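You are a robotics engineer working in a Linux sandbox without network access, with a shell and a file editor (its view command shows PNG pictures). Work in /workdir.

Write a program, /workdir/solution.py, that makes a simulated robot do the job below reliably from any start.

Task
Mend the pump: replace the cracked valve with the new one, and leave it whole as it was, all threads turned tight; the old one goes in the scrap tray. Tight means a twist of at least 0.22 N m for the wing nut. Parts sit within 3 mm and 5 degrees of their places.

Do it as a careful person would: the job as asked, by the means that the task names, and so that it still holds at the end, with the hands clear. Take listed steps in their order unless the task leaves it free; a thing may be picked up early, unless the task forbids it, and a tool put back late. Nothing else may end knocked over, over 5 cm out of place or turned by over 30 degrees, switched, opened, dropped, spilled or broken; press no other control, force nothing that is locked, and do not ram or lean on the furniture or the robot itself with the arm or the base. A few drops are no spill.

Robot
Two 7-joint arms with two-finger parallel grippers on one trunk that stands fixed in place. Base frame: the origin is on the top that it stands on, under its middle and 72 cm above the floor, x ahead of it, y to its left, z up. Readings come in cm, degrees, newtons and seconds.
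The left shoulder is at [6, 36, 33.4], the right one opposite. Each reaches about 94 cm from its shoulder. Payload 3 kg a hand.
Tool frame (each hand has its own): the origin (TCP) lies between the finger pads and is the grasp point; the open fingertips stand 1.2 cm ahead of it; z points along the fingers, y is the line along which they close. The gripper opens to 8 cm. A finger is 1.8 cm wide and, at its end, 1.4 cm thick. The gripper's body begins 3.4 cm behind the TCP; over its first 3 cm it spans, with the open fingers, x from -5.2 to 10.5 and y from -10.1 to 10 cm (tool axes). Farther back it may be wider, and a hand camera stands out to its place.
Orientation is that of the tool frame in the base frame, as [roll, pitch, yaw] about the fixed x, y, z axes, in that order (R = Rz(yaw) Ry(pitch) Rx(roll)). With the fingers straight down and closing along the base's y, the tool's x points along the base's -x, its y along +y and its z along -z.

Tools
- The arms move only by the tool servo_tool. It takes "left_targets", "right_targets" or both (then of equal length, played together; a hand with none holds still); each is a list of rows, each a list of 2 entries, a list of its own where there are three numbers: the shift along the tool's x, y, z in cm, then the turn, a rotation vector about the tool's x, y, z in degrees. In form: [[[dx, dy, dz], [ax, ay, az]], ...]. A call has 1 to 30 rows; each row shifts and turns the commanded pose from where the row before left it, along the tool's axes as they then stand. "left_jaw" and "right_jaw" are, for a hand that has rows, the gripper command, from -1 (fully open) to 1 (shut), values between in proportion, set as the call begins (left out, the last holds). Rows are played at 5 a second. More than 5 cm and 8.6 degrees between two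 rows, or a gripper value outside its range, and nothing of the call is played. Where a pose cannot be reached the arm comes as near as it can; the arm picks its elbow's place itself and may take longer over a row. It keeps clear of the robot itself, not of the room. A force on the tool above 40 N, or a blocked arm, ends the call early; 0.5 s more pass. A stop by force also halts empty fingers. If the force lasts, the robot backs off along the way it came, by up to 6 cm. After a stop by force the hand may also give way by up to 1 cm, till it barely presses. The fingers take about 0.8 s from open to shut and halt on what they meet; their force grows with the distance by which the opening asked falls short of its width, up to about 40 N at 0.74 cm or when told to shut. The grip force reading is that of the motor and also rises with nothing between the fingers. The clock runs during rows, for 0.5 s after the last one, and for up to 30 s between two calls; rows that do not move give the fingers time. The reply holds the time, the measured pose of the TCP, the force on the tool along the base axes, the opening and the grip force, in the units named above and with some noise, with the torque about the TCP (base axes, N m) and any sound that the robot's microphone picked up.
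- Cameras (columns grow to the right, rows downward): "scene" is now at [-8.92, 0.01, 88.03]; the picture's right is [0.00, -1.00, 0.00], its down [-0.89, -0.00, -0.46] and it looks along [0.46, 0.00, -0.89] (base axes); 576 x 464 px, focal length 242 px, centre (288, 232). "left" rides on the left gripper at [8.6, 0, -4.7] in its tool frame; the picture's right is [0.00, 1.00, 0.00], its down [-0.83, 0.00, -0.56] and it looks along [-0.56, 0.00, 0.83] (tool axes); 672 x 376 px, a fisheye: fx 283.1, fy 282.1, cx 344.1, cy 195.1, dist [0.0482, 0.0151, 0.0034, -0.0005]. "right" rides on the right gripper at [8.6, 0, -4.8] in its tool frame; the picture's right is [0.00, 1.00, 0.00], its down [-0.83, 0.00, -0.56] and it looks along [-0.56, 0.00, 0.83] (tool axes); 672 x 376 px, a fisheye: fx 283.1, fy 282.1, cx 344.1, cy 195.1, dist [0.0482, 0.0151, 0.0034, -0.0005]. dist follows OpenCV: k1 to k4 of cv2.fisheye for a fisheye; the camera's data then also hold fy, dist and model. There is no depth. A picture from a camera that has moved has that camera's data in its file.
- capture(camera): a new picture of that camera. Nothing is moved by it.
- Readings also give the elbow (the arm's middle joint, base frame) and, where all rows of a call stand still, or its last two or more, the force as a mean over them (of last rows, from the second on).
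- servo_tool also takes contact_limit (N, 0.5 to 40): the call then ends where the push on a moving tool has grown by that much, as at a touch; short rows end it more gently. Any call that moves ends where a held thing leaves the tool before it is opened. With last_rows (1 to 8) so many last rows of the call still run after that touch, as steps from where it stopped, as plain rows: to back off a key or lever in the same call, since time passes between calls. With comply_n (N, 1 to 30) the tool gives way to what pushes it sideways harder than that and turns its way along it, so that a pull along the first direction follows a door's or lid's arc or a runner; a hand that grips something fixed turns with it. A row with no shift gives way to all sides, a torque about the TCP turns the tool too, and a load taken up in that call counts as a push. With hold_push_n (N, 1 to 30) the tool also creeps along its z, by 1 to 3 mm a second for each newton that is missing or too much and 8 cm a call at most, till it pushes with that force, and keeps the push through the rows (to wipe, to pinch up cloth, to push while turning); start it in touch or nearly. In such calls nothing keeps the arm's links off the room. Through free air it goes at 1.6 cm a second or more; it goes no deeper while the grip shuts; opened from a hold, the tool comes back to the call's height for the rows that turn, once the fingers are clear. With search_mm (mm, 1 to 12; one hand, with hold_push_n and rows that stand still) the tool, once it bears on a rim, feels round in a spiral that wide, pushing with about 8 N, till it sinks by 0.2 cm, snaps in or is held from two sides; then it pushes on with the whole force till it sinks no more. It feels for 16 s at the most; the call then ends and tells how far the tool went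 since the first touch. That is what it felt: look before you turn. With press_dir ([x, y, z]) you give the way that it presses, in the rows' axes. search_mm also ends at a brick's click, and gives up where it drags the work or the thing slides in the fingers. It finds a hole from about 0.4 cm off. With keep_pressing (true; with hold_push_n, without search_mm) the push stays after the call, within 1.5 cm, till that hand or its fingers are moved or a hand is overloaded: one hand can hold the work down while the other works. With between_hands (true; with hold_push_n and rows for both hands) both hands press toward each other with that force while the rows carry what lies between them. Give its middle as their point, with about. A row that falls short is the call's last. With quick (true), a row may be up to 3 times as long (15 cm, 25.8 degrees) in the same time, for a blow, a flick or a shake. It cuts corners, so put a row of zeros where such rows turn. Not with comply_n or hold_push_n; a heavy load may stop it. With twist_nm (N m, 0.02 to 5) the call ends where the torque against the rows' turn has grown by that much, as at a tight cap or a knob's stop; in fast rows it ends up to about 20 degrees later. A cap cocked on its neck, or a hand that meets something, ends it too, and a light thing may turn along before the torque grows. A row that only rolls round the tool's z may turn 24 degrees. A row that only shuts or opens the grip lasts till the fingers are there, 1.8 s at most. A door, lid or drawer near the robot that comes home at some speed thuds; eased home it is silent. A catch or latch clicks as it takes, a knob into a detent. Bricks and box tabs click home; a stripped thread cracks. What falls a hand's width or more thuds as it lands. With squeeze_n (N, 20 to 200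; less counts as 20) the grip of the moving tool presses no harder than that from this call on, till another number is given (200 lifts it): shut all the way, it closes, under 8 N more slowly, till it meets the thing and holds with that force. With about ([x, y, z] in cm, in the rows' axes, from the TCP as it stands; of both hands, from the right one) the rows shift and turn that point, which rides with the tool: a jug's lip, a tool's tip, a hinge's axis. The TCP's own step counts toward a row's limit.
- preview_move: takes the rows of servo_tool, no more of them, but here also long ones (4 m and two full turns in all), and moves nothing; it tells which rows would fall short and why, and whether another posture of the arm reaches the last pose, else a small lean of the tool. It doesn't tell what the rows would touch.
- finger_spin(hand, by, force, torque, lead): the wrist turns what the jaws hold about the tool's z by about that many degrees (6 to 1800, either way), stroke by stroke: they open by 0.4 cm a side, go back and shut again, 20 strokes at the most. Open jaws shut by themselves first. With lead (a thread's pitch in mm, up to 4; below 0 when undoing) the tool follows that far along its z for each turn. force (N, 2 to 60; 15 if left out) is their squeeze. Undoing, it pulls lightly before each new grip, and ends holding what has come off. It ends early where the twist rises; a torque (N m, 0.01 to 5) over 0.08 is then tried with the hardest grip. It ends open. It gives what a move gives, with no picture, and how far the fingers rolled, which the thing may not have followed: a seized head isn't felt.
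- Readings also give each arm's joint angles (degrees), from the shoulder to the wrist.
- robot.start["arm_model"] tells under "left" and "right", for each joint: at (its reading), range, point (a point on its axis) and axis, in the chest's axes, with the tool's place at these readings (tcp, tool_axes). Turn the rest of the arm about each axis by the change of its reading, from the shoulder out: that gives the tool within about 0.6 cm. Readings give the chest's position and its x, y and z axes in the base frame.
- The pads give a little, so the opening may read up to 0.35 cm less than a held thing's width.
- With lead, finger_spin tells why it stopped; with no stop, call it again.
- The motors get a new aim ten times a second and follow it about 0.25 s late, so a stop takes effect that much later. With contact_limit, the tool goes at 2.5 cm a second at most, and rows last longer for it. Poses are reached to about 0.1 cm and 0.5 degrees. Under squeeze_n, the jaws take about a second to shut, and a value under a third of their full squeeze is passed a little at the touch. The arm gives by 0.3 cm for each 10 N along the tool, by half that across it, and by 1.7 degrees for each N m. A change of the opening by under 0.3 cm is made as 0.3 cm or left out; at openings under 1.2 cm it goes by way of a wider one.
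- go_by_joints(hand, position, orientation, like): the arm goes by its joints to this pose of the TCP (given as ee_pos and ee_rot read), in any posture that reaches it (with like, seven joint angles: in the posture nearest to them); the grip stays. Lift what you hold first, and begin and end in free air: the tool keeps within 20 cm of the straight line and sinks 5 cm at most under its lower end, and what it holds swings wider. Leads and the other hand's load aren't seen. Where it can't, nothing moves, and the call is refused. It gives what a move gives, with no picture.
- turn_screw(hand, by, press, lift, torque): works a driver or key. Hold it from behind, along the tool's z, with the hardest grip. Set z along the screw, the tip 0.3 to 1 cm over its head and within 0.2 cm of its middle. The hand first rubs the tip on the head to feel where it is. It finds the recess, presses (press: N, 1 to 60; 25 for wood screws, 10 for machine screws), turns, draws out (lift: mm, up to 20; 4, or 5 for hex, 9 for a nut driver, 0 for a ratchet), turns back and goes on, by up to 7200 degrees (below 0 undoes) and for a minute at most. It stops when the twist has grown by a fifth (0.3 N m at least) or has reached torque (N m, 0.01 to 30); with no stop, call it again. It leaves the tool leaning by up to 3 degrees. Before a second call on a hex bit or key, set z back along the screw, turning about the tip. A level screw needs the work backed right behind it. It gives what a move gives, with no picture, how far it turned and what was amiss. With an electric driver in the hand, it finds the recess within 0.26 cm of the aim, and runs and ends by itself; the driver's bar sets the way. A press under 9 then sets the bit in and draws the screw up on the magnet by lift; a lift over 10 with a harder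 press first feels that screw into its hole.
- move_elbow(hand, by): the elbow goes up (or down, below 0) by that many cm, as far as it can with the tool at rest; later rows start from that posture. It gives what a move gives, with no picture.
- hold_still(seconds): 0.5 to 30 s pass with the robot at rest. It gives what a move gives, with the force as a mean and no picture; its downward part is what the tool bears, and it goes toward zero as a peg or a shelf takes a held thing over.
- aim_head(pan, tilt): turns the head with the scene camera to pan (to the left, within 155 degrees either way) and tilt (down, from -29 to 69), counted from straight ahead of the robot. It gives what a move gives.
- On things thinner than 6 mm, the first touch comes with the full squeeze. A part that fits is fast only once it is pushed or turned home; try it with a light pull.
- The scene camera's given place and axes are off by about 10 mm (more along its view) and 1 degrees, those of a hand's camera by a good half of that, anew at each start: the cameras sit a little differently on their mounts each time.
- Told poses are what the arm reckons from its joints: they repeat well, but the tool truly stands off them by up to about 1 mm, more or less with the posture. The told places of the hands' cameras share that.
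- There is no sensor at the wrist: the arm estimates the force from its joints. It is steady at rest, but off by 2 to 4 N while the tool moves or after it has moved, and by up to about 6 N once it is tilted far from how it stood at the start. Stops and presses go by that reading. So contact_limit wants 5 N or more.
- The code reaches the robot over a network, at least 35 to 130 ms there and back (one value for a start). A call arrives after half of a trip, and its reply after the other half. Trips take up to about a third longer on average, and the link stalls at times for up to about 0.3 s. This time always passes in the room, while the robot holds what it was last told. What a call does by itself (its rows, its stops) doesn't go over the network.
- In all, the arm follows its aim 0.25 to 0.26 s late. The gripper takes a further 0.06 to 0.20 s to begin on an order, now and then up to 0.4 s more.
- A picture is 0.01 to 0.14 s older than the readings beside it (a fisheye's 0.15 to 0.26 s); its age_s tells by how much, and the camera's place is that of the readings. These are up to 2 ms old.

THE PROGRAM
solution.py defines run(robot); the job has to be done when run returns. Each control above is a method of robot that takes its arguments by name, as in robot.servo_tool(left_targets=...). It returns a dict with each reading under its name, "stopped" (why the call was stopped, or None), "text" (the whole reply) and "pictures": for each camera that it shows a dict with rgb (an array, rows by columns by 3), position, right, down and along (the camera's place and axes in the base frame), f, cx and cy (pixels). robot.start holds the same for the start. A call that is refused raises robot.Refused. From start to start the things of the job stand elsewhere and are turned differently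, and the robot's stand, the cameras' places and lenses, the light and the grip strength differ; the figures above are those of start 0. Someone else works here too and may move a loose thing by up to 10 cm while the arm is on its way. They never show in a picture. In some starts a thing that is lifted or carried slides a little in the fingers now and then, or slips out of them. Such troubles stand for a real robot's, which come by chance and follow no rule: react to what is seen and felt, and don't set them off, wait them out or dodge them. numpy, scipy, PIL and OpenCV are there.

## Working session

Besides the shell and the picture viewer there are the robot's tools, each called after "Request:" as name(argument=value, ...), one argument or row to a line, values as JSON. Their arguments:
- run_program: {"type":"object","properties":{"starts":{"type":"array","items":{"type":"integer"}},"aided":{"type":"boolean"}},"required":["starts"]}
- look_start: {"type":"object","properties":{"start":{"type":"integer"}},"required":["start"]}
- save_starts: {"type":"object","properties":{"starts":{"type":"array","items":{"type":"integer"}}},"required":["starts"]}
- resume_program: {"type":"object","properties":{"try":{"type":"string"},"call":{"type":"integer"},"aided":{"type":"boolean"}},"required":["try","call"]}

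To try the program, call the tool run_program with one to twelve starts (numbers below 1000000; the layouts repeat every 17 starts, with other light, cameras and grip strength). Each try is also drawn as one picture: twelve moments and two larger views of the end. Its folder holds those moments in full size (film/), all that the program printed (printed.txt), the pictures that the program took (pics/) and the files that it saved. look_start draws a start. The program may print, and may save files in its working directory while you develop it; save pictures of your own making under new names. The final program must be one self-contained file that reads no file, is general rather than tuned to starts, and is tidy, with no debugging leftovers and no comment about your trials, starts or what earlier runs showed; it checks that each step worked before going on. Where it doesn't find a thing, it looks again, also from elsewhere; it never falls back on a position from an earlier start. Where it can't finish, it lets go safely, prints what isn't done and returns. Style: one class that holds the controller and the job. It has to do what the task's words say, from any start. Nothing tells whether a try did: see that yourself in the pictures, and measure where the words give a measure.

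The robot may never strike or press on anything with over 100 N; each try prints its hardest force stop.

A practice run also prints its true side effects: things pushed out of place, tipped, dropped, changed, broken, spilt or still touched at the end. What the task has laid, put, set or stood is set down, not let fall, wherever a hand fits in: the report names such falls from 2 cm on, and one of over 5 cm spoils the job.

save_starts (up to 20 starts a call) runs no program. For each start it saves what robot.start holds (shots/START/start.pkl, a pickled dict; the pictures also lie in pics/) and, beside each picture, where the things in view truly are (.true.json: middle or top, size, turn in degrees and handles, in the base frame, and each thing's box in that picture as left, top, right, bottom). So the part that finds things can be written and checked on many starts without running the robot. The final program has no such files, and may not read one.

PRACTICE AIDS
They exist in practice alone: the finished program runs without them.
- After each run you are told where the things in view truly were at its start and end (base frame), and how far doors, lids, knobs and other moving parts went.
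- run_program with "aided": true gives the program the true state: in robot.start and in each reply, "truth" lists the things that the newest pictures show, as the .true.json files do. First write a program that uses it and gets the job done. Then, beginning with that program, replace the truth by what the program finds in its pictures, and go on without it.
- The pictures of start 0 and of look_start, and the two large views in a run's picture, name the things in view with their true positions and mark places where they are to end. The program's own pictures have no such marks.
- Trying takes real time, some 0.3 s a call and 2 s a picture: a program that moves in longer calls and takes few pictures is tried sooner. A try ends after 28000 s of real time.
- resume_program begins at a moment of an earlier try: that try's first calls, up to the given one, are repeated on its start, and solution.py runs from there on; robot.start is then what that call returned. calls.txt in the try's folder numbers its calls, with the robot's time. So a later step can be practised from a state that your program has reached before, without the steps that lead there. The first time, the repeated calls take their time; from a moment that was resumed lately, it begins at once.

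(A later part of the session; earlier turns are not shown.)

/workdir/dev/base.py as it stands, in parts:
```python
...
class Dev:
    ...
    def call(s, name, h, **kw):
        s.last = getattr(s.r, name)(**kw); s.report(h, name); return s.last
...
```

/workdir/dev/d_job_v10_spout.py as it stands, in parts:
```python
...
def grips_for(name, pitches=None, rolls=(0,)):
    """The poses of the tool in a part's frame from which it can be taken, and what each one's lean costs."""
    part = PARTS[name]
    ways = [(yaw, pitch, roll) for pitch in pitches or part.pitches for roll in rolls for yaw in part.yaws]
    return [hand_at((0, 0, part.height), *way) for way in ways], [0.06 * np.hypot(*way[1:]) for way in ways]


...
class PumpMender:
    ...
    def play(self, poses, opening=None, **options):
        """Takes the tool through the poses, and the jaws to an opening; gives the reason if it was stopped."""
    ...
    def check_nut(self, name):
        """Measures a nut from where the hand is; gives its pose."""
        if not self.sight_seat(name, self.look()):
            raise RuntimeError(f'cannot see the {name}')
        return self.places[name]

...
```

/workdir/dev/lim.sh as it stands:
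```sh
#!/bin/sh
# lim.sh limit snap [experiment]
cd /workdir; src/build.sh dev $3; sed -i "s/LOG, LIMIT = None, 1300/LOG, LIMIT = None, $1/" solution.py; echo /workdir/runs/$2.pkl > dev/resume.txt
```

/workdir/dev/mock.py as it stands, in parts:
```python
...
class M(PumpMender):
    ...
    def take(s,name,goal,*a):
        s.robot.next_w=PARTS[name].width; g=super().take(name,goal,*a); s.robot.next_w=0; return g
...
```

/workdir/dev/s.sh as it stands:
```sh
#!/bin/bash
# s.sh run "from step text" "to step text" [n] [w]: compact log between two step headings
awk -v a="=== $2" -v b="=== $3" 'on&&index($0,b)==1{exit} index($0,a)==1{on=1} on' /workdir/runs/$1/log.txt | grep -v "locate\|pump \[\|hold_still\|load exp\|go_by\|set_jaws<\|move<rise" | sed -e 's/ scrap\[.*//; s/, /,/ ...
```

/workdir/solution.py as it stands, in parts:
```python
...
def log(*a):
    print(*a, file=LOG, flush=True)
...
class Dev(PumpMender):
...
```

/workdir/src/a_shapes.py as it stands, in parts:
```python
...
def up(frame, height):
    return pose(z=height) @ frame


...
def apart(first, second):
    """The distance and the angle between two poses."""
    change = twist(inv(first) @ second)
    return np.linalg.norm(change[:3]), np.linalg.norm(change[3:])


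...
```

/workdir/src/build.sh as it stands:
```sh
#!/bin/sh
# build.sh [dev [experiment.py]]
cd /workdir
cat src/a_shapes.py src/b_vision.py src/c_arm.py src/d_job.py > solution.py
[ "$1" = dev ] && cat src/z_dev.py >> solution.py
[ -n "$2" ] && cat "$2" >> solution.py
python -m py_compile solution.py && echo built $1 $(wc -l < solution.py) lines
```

```bash
cd /workdir && K=nut dev/s.sh 044_start178 "take out the far" "xxx" 24 250; ls runs/044_start178/pics
```

```text
=== take out the far nut (snap_89) t=273.5 cpu=1
#91 276.3 reach 5 {jaw0.2} p[11.96,21.18,25.6] r[-180.0,10.2,-85.1] F[0.6,0.4,0.4] Tz-0.12 w3.32 
 reach [ 9.7 22.98 21.64] yaw 95 lean [ -0. -10.] room 1.2 of 216
 view_94 nut[12.0,21.4,20.8]/98/0 nut[34.0,2.0,1.2]/83/0
 seat far nut [-0. -0.01 0. 0.06 0. 8.51]
#96 280.2 move<settle<dip 2 p[14.62,21.71,25.59] r[179.9,10.1,-85.0] F[-0.6,0.0,0.4] Tz0.07 w0.0 
#97 282.4 move<dip<unscrew 4 {lim10} p[14.57,21.59,21.63] r[-180.0,10.1,-85.1] F[0.6,-0.4,2.1] Tz0.08 w0.0 
#98 285.6 crank<unscrew<bring 15 p[12.85,23.49,21.6] r[-179.6,10.4,-85.4] F[0.4,0.3,0.4] Tz-0.01 w0.0 STOP stopped in row 13 : the force on the tool passed its limit at 42 N (the readings are from after the stop); 
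#99 286.4 crank<unscrew<bring 1 p[14.16,23.32,21.74] r[179.9,9.9,-85.1] F[-0.3,0.4,0.3] Tz0.07 w0.0 
#100 289.1 crank<unscrew<bring 10 p[10.1,23.11,21.65] r[-180.0,10.0,-84.6] F[1.2,0.4,0.3] Tz-0.17 w0.0 
#101 292.3 crank<unscrew<bring 13 p[13.27,23.53,21.58] r[180.0,9.9,-85.2] F[1.2,-0.7,0.7] Tz-0.04 w0.0 
#102 295.5 crank<unscrew<bring 13 p[14.65,20.72,21.66] r[179.9,9.8,-84.6] F[0.2,-1.5,1.0] Tz0.11 w0.0 
#103 298.7 crank<unscrew<bring 13 p[12.39,19.13,21.59] r[179.9,10.4,-85.1] F[-0.5,-0.3,0.5] Tz-0.14 w0.0 
#104 302.1 crank<unscrew<bring 13 p[9.34,20.01,21.64] r[-179.5,9.9,-85.0] F[1.4,0.6,1.4] Tz-0.08 w0.0 
!!! KeyError('out of time') ['bring:1533','unscrew:1465','crank:1444','play:693','call:668','f:1615']
Traceback (most recent call last):
 File "solution.py",line 1695,in run
 try: d.run()
 ~~~~~^^
 File "solution.py",line 1591,in run
 while steps and self.attempt(*steps[0]):
 ~~~~~~~~~~~~^^^^^^^^^^^
 File "solution.py",line 1573,in attempt
 step()
226_right.json
226_right.png
```

```bash
cd /workdir && cat > dev/exp_nut.py <<'E'
def run(robot):
    d = Dev(robot); name = 'far nut'
    def show(w=''):
        d.call('hold_still', seconds=0.5); d.call('capture', camera='right')
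        t = [t for t in d.state['truth'] if 'nut' in t['name']]
        log('   >', w, d.state['right_ee_pos'], d.state['right_ee_rot'], 'F', d.state['right_contact_force'], 'T', d.state['right_ft_torque'], d.width, [(x['centre'], x['yaw'], x.get('tilt')) for x in t][:1])
    d.check_nut(name); show('start')
    grip = min((d.places[name] @ g for g in grips_for(name)[0]), key=lambda g: apart(g, d.tool)[1])
    d.take(name, grip); show('taken')
    base = d.tool
    for h in (0.15, 0.3, 0.45, 0.6, 0.8, 1.2):
        d.play([up(base, h)], contact_limit=20); show(f'up {h}')
E
dev/lim.sh 400 043_start178/snap_89 dev/exp_nut.py
```

```text
built dev 1711 lines
```

Request:
resume_program(
  try="runs/042_start178",
  call=186,
  aided=true,
)

```text
start 178: the program ran to its end; ended at 294 s after 27 calls; force stops 0; side effects: gp nut is still touched; picture: runs/045_start178/film.png
truly, at the start (base frame, cm): new valve middle [17.4, -10.6, 1.1], turned -123.0 degrees; pump barrel middle [8.9, 15.0, 12.6], turned -90.0 degrees; pump plunger middle [12.0, 15.0, 17.9], turned -90.0 degrees; wing nut middle [12.0, 21.4, 20.1], turned -90.0 degrees; wing nut middle [12.0, 8.6, 20.1], turned -90.0 degrees; scrap top [4.0, -21.0, 0.4], turned 0.0 degrees; leaflet middle [36.1, 48.4, 13.3], turned -93.0 degrees
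truly, at the end (base frame, cm): new valve middle [17.4, -10.6, 1.1], turned -123.0 degrees; pump barrel middle [8.9, 15.0, 12.6], turned -90.0 degrees; wing nut middle [11.9, 21.4, 22.0], turned 98.0 degrees; wing nut middle [34.0, 2.0, 1.2], turned 83.0 degrees; cracked valve middle [12.0, 15.0, 6.1], turned -90.0 degrees; scrap top [4.0, -21.0, 0.4], turned 0.0 degrees; leaflet middle [36.1, 48.4, 13.3], turned -93.0 degrees
```

```bash
cd /workdir && grep "   >\|STOP" runs/045_start178/log.txt | cut -c1-220; ls runs/045_start178/pics | grep png
```

```text
   > start [12.0, 21.38, 25.14] [-180.0, -0.3, -81.5] F [-0.5, 0.0, -0.6] T [-0.12, -0.08, -0.12] 3.32 [([12.0, 21.4, 20.8], 98.0, 0)]
   > taken [12.04, 21.32, 21.16] [-180.0, -0.3, -82.6] F [2.3, 1.0, 0.6] T [-0.24, -0.22, -0.06] 1.51 [([12.0, 21.4, 20.8], 98.0, 0)]
   > up 0.15 [12.04, 21.32, 21.16] [-180.0, -0.3, -82.6] F [2.5, 2.1, -1.4] T [-0.22, -0.22, -0.06] 1.51 [([12.0, 21.4, 20.8], 98.0, 0)]
   > up 0.3 [11.94, 21.34, 21.56] [-180.0, -0.3, -82.5] F [2.9, 0.4, -0.1] T [-0.08, -0.13, -0.12] 1.51 [([11.9, 21.4, 21.3], 98.0, 0)]
   > up 0.45 [12.05, 21.34, 21.62] [-180.0, -0.3, -82.5] F [0.4, 0.0, -1.8] T [-0.11, -0.23, -0.1] 1.51 [([12.0, 21.4, 21.3], 98.0, 0)]
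   > up 0.6 [12.04, 21.31, 21.72] [-180.0, -0.3, -82.5] F [0.4, -1.0, -1.0] T [-0.03, -0.21, -0.18] 1.51 [([12.0, 21.4, 21.4], 98.0, 0)]
   > up 0.8 [12.06, 21.31, 22.04] [-180.0, -0.3, -82.5] F [-0.1, -0.2, -1.6] T [-0.11, -0.22, -0.09] 1.51 [([12.0, 21.4, 21.7], 98.0, 0)]
   > up 1.2 [11.96, 21.32, 22.34] [-180.0, -0.3, -82.5] F [-0.4, -0.3, -0.4] T [-0.21, -0.17, -0.08] 1.51 [([11.9, 21.4, 22.0], 98.0, 0)]
223_right.png
225_right.png
230_right.png
233_right.png
236_right.png
240_right.png
243_right.png
246_right.png
249_right.png
```

```bash
cd /workdir && wc -l src/*.py && cat src/build.sh && cat dev/lim.sh && ls runs | tail -20
```

```text
  167 src/a_shapes.py
  223 src/b_vision.py
  156 src/c_arm.py
 1053 src/d_job.py
  100 src/z_dev.py
 1699 total
#!/bin/sh
# build.sh [dev [experiment.py]]
cd /workdir
cat src/a_shapes.py src/b_vision.py src/c_arm.py src/d_job.py > solution.py
[ "$1" = dev ] && cat src/z_dev.py >> solution.py
[ -n "$2" ] && cat "$2" >> solution.py
python -m py_compile solution.py && echo built $1 $(wc -l < solution.py) lines
#!/bin/sh
# lim.sh limit snap [experiment]
cd /workdir; src/build.sh dev $3; sed -i "s/LOG, LIMIT = None, 1300/LOG, LIMIT = None, $1/" solution.py; echo /workdir/runs/$2.pkl > dev/resume.txt
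039_start146
040_start146
041_start146
042_start170
042_start171
042_start172
042_start174
042_start177
042_start178
042_start181
042_start182
042_start183
042_start184
042_start185
042_start186
043_start170
043_start172
043_start178
044_start178
045_start178
```

```bash
cd /workdir && sed -n 1,420p src/d_job.py
```

```text
# -------------------------------------------------------------------------------------------- job

# seat: its pose in the pump; entry, clear: how far above that it first touches, and is free to travel;
# height, yaws, pitches: where and how the hand takes it; opening, width: of the jaws before and on it;
# aside: where the arm would like to put it meanwhile
Part = namedtuple('Part', 'seat entry clear height yaws pitches opening width aside')
VALVE = Part(pose(z=5.0), 0.85, 17.0, 2.35, range(0, 360, 6), (0,), 3.8, 2.5, (28, -5))
NUT = Part(None, 0.75, 4.0, 1.5, (0, 180, 15, 165, 195, 345), (0, -10, -20), 3.2, 1.6, (34, 2))
PARTS = {
    'plunger': Part(pose(z=9.9), 10.0, 12.5, 14.9, (0, 180), (0, -12, 12), 4.5, 1.75, (42, -30)),
    'near nut': NUT._replace(seat=pose(-ROD_X, 0, 19.62)),
    'far nut': NUT._replace(seat=pose(ROD_X, 0, 19.62)),
    'barrel': Part(pose(z=5.4), 2.35, 17.0, 12.9, (42, 138, 222, 318), (0,), 8.0, 6.1, (41, -9)),
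    'old valve': VALVE,
    'new valve': VALVE,
}
# rests: the tilts, and the spins about its own axis, with which a fallen part can lie;
# waists: up to each tilt, the points at which it can be taken in a makeshift grip; opening: of the jaws over the table
Loose = namedtuple('Loose', 'rests waists opening')
COLLAR, SPOUT, FOOT = (0, 0, 12.9), (0, 5.3, 12.2), (0, 0, 1.2)  # of the barrel
LOOSE = {
    'plunger': Loose([(85, spin) for spin in (0, 30, -30, 60, -60)], {15: [], 180: [(0, 0, 7.0), (0, 0, 0.75)]}, 6.0),
    'nut': Loose([(90, 0), (90, 14), (90, -14), (114, 0), (180, 0)],
                 {15: [(0, 0, 1.1)], 150: [(0, 0, 1.7)], 180: [(0, 0, 0.8)]}, 5.5),
    'barrel': Loose([(70, 129), (70, -129), (87, 15), (87, -15), (87, 0), (180, 0)],
                    {15: [], 78: [COLLAR, (0, 0, 3.5)], 150: [SPOUT, (0, 0, 3.5)], 180: [FOOT]}, 8.0),
    'valve': Loose([(131, 0), (180, 0)], {15: [], 180: [(0, 0, 0.2)]}, 7.0),
}
NUTS = ('near nut', 'far nut')
BIG = ('plunger', 'barrel', 'board', 'foot', 'leaflet')
MODELS.update({name: MODELS['nut'] for name in NUTS})
YOKE_TOP, NUT_TURNS = 18.9, 6.03
WING_PLAY = 24  # how far the pads slide round a nut's hub before they meet its wings
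FLOORS = {'board': ((9.46, 5.46), 1.74), 'tray': ((5.6, 4.6), 0.4)}  # half sizes and heights
# how far a fit may shift and turn a thing from where it is expected
ON_TABLE, LYING = (1, 1, 0.01, 0.1, 0.1, 5), (1, 1, 0.1, 4, 4, 5)
IN_SEAT, IN_HAND = (0.1, 0.1, 0.05, 0.3, 0.3, 3), (0.02, 0.05, 0.2, 1.5, 1.5, 2)
MOUNT_PLAY = (0.06, 0.06, 0.06, 0.1, 0.1, 0.1)  # how far the hand's camera may be off once it is calibrated
LEAST_SCORE, LEAST_SHARE, LEAST_ROOM = 0.2, 0.45, -0.3
# the areas of the table that are searched one by one: their middles and their half size
AREAS = {'part': (list(product((11.5, 44.5), (-31, -2, 27))), (16.5, 15, 0)),
         'tray': ([(28, 0)], (33, 40, 0)), 'leaflet': ([(28, 25)], (33, 45, 0))}
FEET = ((6, -36), (-2, -36), (6, 36), (-2, 36))
TRIES = 5


def kind(name):
    return name.split()[-1]


@lru_cache
def grips_for(name, pitches=None, rolls=(0,)):
    """The poses of the tool in a part's frame from which it can be taken, and what each one's lean costs."""
    part = PARTS[name]
    ways = [(yaw, pitch, roll) for pitch in pitches or part.pitches for roll in rolls for yaw in part.yaws]
    return [hand_at((0, 0, part.height), *way) for way in ways], [0.06 * np.hypot(*way[1:]) for way in ways]


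def tipping(place, hand):
    """The hand's poses as it tips the fallen barrel over its rim: from its head onto its back, or from its back onto
    its foot; and the barrel's pose after that. The hand turns along only till the dead point is passed; then the
    barrel swings between the pads."""
    if tilt_of(place) > 150:
        axis, rim, turn, dead = -place[:3, 0], apply(place, (0, -3.08, 14.5)), 92, 30
    else:
        axis, rim, turn, dead = unit(np.cross(place[:3, 2], (0, 0, 1))), apply(place, (0, 0, 0.15)) * (1, 1, 0), 87, 62
    arm = hand[:3, 3] - rim
    return [nudged(hand, np.r_[apply(pose(0, 0, 0, *angle * axis), arm) - arm, min(angle, dead) * axis])
            for angle in np.linspace(0, turn, 13)[1:]], pose(*rim, *turn * axis) @ pose(*-rim) @ place


class PumpMender:
    """Moves the robot, keeps track of where things are, and does the job step by step."""

    def __init__(self, robot):
        self.robot = robot
        self.state = dict(robot.start)
        self.hand, self.other_hand = 'right', 'left'
        self.limits = np.array(robot.start['arm_model']['right']['range'])
        self.mounts = {'scene': np.eye(4), 'right': np.eye(4)}  # how each camera sits off its told place
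        self.table_tints = {}
        self.skins = {name: np.concatenate([skin(part.corners, 0.7) for part in model])
                      for name, model in MODELS.items()}
        self.skins['tray'] = self.skins['tray'][(np.abs(self.skins['tray'][:, :2]) > (5.5, 4.5)).any(1)]
        self.places = {}  # the pose of each thing that is known to rest somewhere
        self.released = {}  # where each part left the fingers, till it has been seen again
        self.parked = []  # which part was put aside where; a new place is preferred the next time
        self.upset = set()  # the parts that may have fallen over
        self.slipped = set()  # the parts that fell and have not been taken again
        self.fitted = ['board', 'foot', 'old valve', 'barrel', *NUTS, 'plunger']
        self.seat_grips = {'nut': grips_for('far nut')[0][:2]}  # the grips with which parts go into the pump
        self.held = None
        self.grip = None  # the tool's pose in the frame of what it holds
        self.held_width = 0.0
        self.bare = None  # spots on the table with nothing near them
        self.wall = np.inf  # how far ahead the table ends
        self.trail = [self.tool]  # the way by which the hand came

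    # ------------------------------------------------------------------------------------- moving

    @property
    def tool(self):
        frame = pose(*self.state[f'{self.hand}_ee_pos'])
        frame[:3, :3] = Rotation.from_euler('xyz', self.state[f'{self.hand}_ee_rot'], degrees=True).as_matrix()
        return sided(self.hand, frame)

    @property
    def joints(self):
        return np.array(self.state[f'{self.hand}_joint angles'], float)

    @property
    def other_joints(self):
        return np.array(self.state[f'{self.other_hand}_joint angles'], float)

    @property
    def width(self):
        return self.state[f'{self.hand}_grip_width']

    def call(self, control, **arguments):
        """Uses one of the robot's controls; gives the reason if it was stopped, and notices a lost load."""
        reply = getattr(self.robot, control)(**arguments)
        self.state.update(reply)
        stopped = reply.get('stopped')
        if self.held and (self.width < self.held_width / 2 or 'left the tool' in str(stopped)):
            self.upset.add(self.held)
            self.slipped.add(self.held)
            raise RuntimeError(f'the {self.release()} slipped out of the fingers')
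        return stopped

    def release(self):
        """Notes that the held part is no longer held; gives its name."""
        name, self.held = self.held, None
        self.released[name] = self.tool @ inv(self.grip)
        return name

    def rows(self, poses):
        return [twist(sided(self.hand, inv(before) @ after)).reshape(2, 3).tolist()
                for before, after in zip([self.tool, *poses], poses)]

    def play(self, poses, opening=None, **options):
        """Takes the tool through the poses, and the jaws to an opening; gives the reason if it was stopped."""
        rows, stopped = self.rows(poses), None
        if opening is not None:
            options[f'{self.hand}_jaw'] = 1 - min(opening, 8.0) / 4
        while rows and not stopped:
            stopped = self.call('servo_tool', **{f'{self.hand}_targets': rows[:30]}, **options)
            rows = rows[30:]
        return stopped

    def move(self, target, step=4.0, **options):
        """A straight move that has to arrive."""
        self.travel(straight(self.tool, target, step), **options)

    def travel(self, poses, **options):
        stopped = self.play(poses, **options)
        distance, angle = apart(self.tool, poses[-1])
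        if stopped or distance > 1.0 or angle > 4.0:
            raise RuntimeError(f'the hand did not get where it should ({stopped or "out of reach"})')

    def settle(self, target, within=0.15):
        """Comes to a pose in free air, till the fingertips or the foot of their load are so near their place."""
        foot = inv(self.grip) if self.held else np.eye(4)
        for _ in range(8):
            miss = (self.tool @ foot - target @ foot)[:3, 3]
            if np.linalg.norm(miss * (1, 1, 0.3)) < within and apart(self.tool, target)[1] < 4 * within + 0.4:
                return
            self.move(target, 2.0)

    def rise(self, height):
        self.move(up(self.tool, height), 2.0)

    def set_jaws(self, opening):
        if abs(opening - self.width) > 0.2:
            self.play([self.tool], opening)

    def go_by_joints(self, hand, frame, joints):
        frame = sided(hand, frame)
        angles = Rotation.from_matrix(frame[:3, :3]).as_euler('xyz', degrees=True)
        if self.call('go_by_joints', hand=hand, position=frame[:3, 3].tolist(), orientation=angles.tolist(),
                     like=[float(angle) for angle in joints]):
            raise RuntimeError(f'the {hand} arm was stopped')

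    def raise_elbow(self):
        """Brings the elbow back over the line from shoulder to wrist, bit by bit, with the tool at rest."""
        tool = self.tool[None]
        goal = follow(np.array([rough_posture(self.tool)]), tool, self.limits, 25)[0][0]
        goal[6] = self.joints[6] + wrap(goal[6] - self.joints[6])
        for steps_left in range(round(np.abs(goal - self.joints).max() / 15), 0, -1):
            joints, there = follow(self.joints[None] + (goal - self.joints) / steps_left, tool, self.limits, 8)
            if not there[0] or self.room(joints, self.width, ())[0] < 0.5:
                return
            with suppress(self.robot.Refused):
                self.go_by_joints(self.hand, tool[0], joints[0])

    def park_other_arm(self):
        """Draws the idle arm in and raises it; the left one, which is near the pump, turns its slim side to that."""
        turn = -bearing(self.seat('far nut')[:3, 3] - LEFT_SHOULDER) - 10 if self.other_hand == 'left' else 0
        for joints in ((0, -50, 0, 140, 0, 90, 0), (turn, -35, 0, 55, 0, 60, 0)):
            self.go_by_joints(self.other_hand, link_frames(joints)[8], joints)

    def change_hands(self):
        """Draws the working arm aside and lets the other one take over. The left arm is the mirror image of
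        the right one, so while it works, all poses are kept mirrored."""
        if self.tool[2, 3] < 70:
            spots = [[hand_at((36, -26, z), yaw)] for z in (42, 48) for yaw in range(0, 360, 45)]
            self.reach(spots, [0] * len(spots), self.width)
        self.hand, self.other_hand = self.other_hand, self.hand
        for poses in (self.places, self.released):
            poses.update({name: sided('left', frame) @ pose(rz=180) for name, frame in poses.items()})
        self.bare = self.bare * (1, -1, 1)
        self.trail = [self.tool]
        self.park_other_arm()

    # ----------------------------------------------------------------------------------- planning

    def surface(self, without=()):
        return cKDTree(np.concatenate([apply(frame, self.skins[name]) for name, frame in self.places.items()
                                       if name not in without] + [np.full((1, 3), 1e3)]))

    def room(self, joints, opening, touching):
        """The room that each posture has to spare; an elbow that swings far out counts as a lack of it.
        The fingers and their load may touch the things so named; a load that is named counts as set down."""
        def to_points(tree, centres, radii):
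            return (tree.query(centres, distance_upper_bound=11)[0] - radii).min(-1)

        def to_balls(mine, centres, radii):
            own = balls[:, mine]
            squares = ((own ** 2).sum(-1)[..., None] + (centres ** 2).sum(-1)[..., None, :]
                       - 2 * own @ np.swapaxes(centres, -1, -2))
            return (np.sqrt(squares.clip(0)) - BALL_RADIUS[mine, None] - radii).min((1, 2))

        frames = link_frames(joints)
        balls = ball_centres(frames)
        outer, inner = BALL_LINK >= 3, BALL_LINK <= 2
        tips = np.array([(0, side * (opening / 2 + y), z) for side in (-1, 1) for y, z in ((0.7, 0.3), (1.3, -1.7))])
        laden = self.held and self.held not in touching
        load = apply(frames[:, 8], apply(inv(self.grip), self.skins[self.held][::12]) if laden else tips)
        other = ball_centres(MIRROR @ link_frames(self.other_joints))
        return np.min([to_points(self.surface(), balls[:, outer], BALL_RADIUS[outer] + 0.4),
                       to_points(self.surface(touching), apply(frames[:, 8], tips), 1.1),
                       to_points(self.surface(touching), load, 0.8),
                       to_points(MAST_SURFACE, load, 0.8),
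                       load[..., 2].min(1) + (4 if 'table' in touching else -1),
                       to_points(MAST_SURFACE, balls[:, outer], BALL_RADIUS[outer] - 0.3),
                       (balls[:, outer, 2] - BALL_RADIUS[outer]).min(1),
                       self.wall - np.c_[balls[..., 0] + BALL_RADIUS, load[..., 0]].max(1),
                       (75 - np.abs(joints[:, 2])) / 10,
                       to_balls(outer, other, BALL_RADIUS + 1.8),
                       to_balls(BALL_LINK >= 5, balls[:, inner], BALL_RADIUS[inner] + 1.8)], 0).clip(max=4)

    def rehearse(self, joints, routes, opening, touching=(), first_rounds=4):
        """The room at each pose of each route, from these postures on; below 0 where it is out of reach."""
        postures, reached = [], []
        for index in range(max(map(len, routes))):
            targets = np.array([route[min(index, len(route) - 1)] for route in routes])
            joints, there = follow(joints, targets, self.limits, 4 if index else first_rounds)
            postures.append(joints)
            reached.append(there)
        postures, reached = np.stack(postures, 1), np.stack(reached, 1)
        rooms = np.full(reached.shape, -9.0)
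        whole = np.flatnonzero(reached.all(1))
        for some in np.array_split(whole, whole.size * reached.shape[1] // 400 + 1) if whole.size else ():
            rooms[some] = self.room(postures[some].reshape(-1, 7), opening, touching).reshape(len(some), -1)
        return rooms

    def in_reach(self, poses):
        """Asks the robot whether it can play these poses."""
        some = poses[::-(len(poses) // 30 + 1)][::-1]
        return 'fall short' not in self.robot.preview_move(**{f'{self.hand}_targets': self.rows(some)})['text']

    def way_to(self, target, room_there):
        """The roomiest short way to a pose, a low one with a load, or None; it may be as narrow as its ends are.
        If there is none from here, the hand first goes part of the way back by which it came."""
        least = min(0.1, room_there, self.room(self.joints[None], self.width, ())[0]) - 0.1
        back = straight(self.tool, self.trail[-1]) + self.trail[:len(self.trail) // 3:-1]
        for lead in ([self.tool], back):
            turn = wrap(heading(target) - heading(lead[-1]))
            ends = lead[-1][2, 3], target[2, 3]
            ways = [lead + swing_over(lead[-1], target, turn, height, bulge)
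                    for turn in (turn, turn - np.copysign(360, turn)) if abs(turn) < 330
                    for height in (min(ends), *np.arange(max(ends), 52, 7)) for bulge in (0, 10, 20)]
            rooms = self.rehearse(np.tile(self.joints, (len(ways), 1)), ways, self.width)
            costs = [((4 - room[:len(way)]) ** 2).sum() + len(way) + 4 * bool(self.held) * np.mean(way, 0)[2, 3]
                     for room, way in zip(rooms, ways)]
            for index in [index for index in np.argsort(costs) if rooms[index].min() >= least][:4]:
                if self.in_reach(ways[index]):
                    return ways[index]
        return None

    def rooms_along(self, routes, opening, touching):
        """The least room along each route, for an arm that begins it with the elbow up."""
        joints = np.array([rough_posture(route[0]) for route in routes])
        return self.rehearse(joints, routes, opening, touching, 25).min(1)

    def approach(self, routes, costs, opening, touching=()):
        """Takes the hand to the first pose of the best route that is clear all along; gives its index, or None."""
        def room_from_here(route):
            return self.rehearse(self.joints[None], [route], opening, touching).min()

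        rooms, starts = self.rooms_along(routes, opening, touching), np.array([route[0] for route in routes])
        costs = np.add(costs, list(map(wrist_strain, starts))) - rooms.clip(max=2.5) - 30 * rooms.clip(max=0.3)
        costs[rooms < LEAST_ROOM] = np.inf
        for _ in range(min(14, np.isfinite(costs).sum())):
            index = np.argmin(costs)
            costs += np.linalg.norm((starts - starts[index])[:, :3, 3], axis=1) < 10  # next, rather try elsewhere
            costs[index] = np.inf
            way = self.way_to(starts[index], rooms[index])
            if not way:
                continue
            self.trail = [self.tool]
            self.travel(way, opening=None if self.held else opening)
            self.trail = way
            if abs(self.joints[2]) > 25 or room_from_here(routes[index]) < min(rooms[index], 1.2) - 0.2:
                self.raise_elbow()
            if room_from_here(routes[index]) >= LEAST_ROOM and self.in_reach(routes[index]):
                return index
        return None

    def reach(self, routes, costs, opening, touching=()):
        """Like approach, where the job cannot go on otherwise."""
        index = self.approach(routes, costs, opening, touching)
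        if index is None:
            raise RuntimeError('the arm has no clear way there')
        return index

    # ------------------------------------------------------------------------------------- seeing

    def look(self, camera='right'):
        """A new picture, with what of the robot may be in it."""
        if camera == 'right':
            self.call('hold_still', seconds=0.5)
        self.call('capture', camera=camera)
        lens = self.state['pictures'][camera]
        told = pose(*lens['position'])
        told[:3, :3] = Rotation.from_matrix(np.transpose([lens['right'], lens['down'], lens['along']])).as_matrix()
        last = 5 if camera == 'right' else 8
        robot = [*MAST, *(apply(self.tool @ pose(rz=side) @ pose(y=self.width / 2), part.corners)
                          for side in (0, 180) for part in MODELS['finger'])]
        for frames in (link_frames(self.joints), MIRROR @ link_frames(self.other_joints)):
            robot += [centre + radius * BALL_CORNERS
                      for centre, radius, link in zip(ball_centres(frames), BALL_RADIUS, BALL_LINK) if 0 < link <= last]
        image = cv2.GaussianBlur(lens['rgb'].astype(np.float32), (0, 0), 0.6)
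        view = self.screened(View(lens, told @ self.mounts[camera], image, None, robot, None))
        if camera not in self.table_tints:
            cells, seen = in_sight(view, lattice((20, 28, 0), 1) + (22, -10, 0))
            self.table_tints[camera] = np.median(tints(image[cells][seen]), 0)
        return view._replace(colours=colour_chances(image, self.table_tints[camera], 25 if camera == 'right' else 7))

    def screened(self, view, without=(), before=None):
        """The view with the robot and the known things marked as hiding what is behind them:
        all but those named, and only what is nearer than the pose before, if that is given."""
        things = dict(self.places, **({self.held: self.tool @ inv(self.grip)} if self.held else {}))
        clouds = view.robot + [apply(frame, part.corners) for name, frame in things.items() if name not in without
                               for part in MODELS[name]]
        eye = view.camera[:3, 3]
        limit = np.inf if before is None else np.linalg.norm(before[:3, 3] - eye)
        near = [cloud for cloud in clouds if np.linalg.norm(cloud.mean(0) - eye) < limit]
        return view._replace(hidden=shadow_mask(view.lens, view.camera, near))

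    def pump_model(self):
        return [part for name in self.fitted if name in BIG
                for part in placed(MODELS[name], PARTS[name].seat if name in PARTS else np.eye(4))]

    def seat(self, name):
        return self.places['foot'] @ PARTS[name].seat

    def place_pump(self, frame):
        """Notes where the pump is, and with it the parts that are in it."""
        change = frame @ inv(self.places['foot']) if 'foot' in self.places else None
        for name in self.fitted:
            seat = PARTS[name].seat if name in PARTS else np.eye(4)
            self.places[name] = frame @ seat if change is None else change @ self.places[name]

    def sight_pump(self, view):
        """Corrects the pump's place for the posture that the arm has now."""
        foot = self.places['foot']
        frame, _, share = fit(self.pump_model(), foot, [self.screened(view, self.fitted, foot)],
                              (0.05, 0.05, 0.001, 0.01, 0.01, 0.1), reaches=(4, 3, 2, 2))
        if share > LEAST_SHARE:
            self.place_pump(frame)

    def sight_load(self, view):
        """Checks how the held part sits in the fingers: it may have slid down, and a big one may have swung too."""
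        view = self.screened(view, [self.held, *self.places], self.tool @ inv(self.grip))
        view = view._replace(camera=inv(self.tool) @ view.camera)
        model = placed(MODELS[self.held], inv(self.grip))
        guesses = [pose(*-slide * self.tool[2, :3]) for slide in (0, 0.25, 0.5, 0.75, 1.0)]
        if self.held in BIG:
            swung = [slid @ pose(ry=swing, rz=turn)
                     for slid, swing, turn in product(guesses[::2], range(-35, 36, 7), (0, -8, 8))]
            guesses.append(locate(model, swung, (0, 0, 0), 0.2, [(0, 7, 0), (0, 0, 8)], view, IN_HAND, 4).frame)
        shares = [fit(model, guess, [view], IN_HAND, MOUNT_PLAY)[2] for guess in guesses]
        best = np.argmax(shares) if max(shares) > max(shares[0] + 0.1, 0.4 if self.held == 'barrel' else 0.6) else 0
        self.grip = self.grip @ inv(fit(model, guesses[best], [view], IN_HAND)[0])

    def sight_seat(self, name, view):
        """Looks whether a part is on its seat in the pump, and notes its pose if so."""
        self.sight_pump(view)
        seat = self.seat(name)
        view = self.screened(view, [name, *self.fitted], seat)
        heights, yaws, turn = (0,), (0,), 0 if kind(name) == 'valve' else 3
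        if name in NUTS:
            known = bearing((inv(seat) @ self.places.get(name, seat))[:3, 0])
            heights, yaws, turn = (0, YOKE_TOP - seat[2, 3]), known + np.arange(-90, 90, 10), 10
        found = max((locate(MODELS[name], [up(seat, height) @ pose(rz=yaw) for yaw in yaws], (0.15, 0.15, 0), 0.15,
                            [(0, 0, turn)], view, IN_SEAT) for height in heights), key=merit)
        if found.score < LEAST_SCORE or found.share < LEAST_SHARE:
            return False
        frame = found.frame @ pose(rz=flap_turn(view, found.frame) if name == 'new valve' else 0)
        if name in NUTS:  # its rod leaves it little play
            frame[:2, 3] = frame[:2, 3].clip(seat[:2, 3] - 0.1, seat[:2, 3] + 0.1)
        self.places[name] = frame
        return True

    def resting(self, name, turn, spot):
        """The pose of a thing that is turned so, with its middle over a spot and its lowest point on it."""
        points = apply(turn, self.skins[name])
        return pose(*np.subtract(spot, (*points.mean(0)[:2], points[:, 2].min()))) @ turn
```

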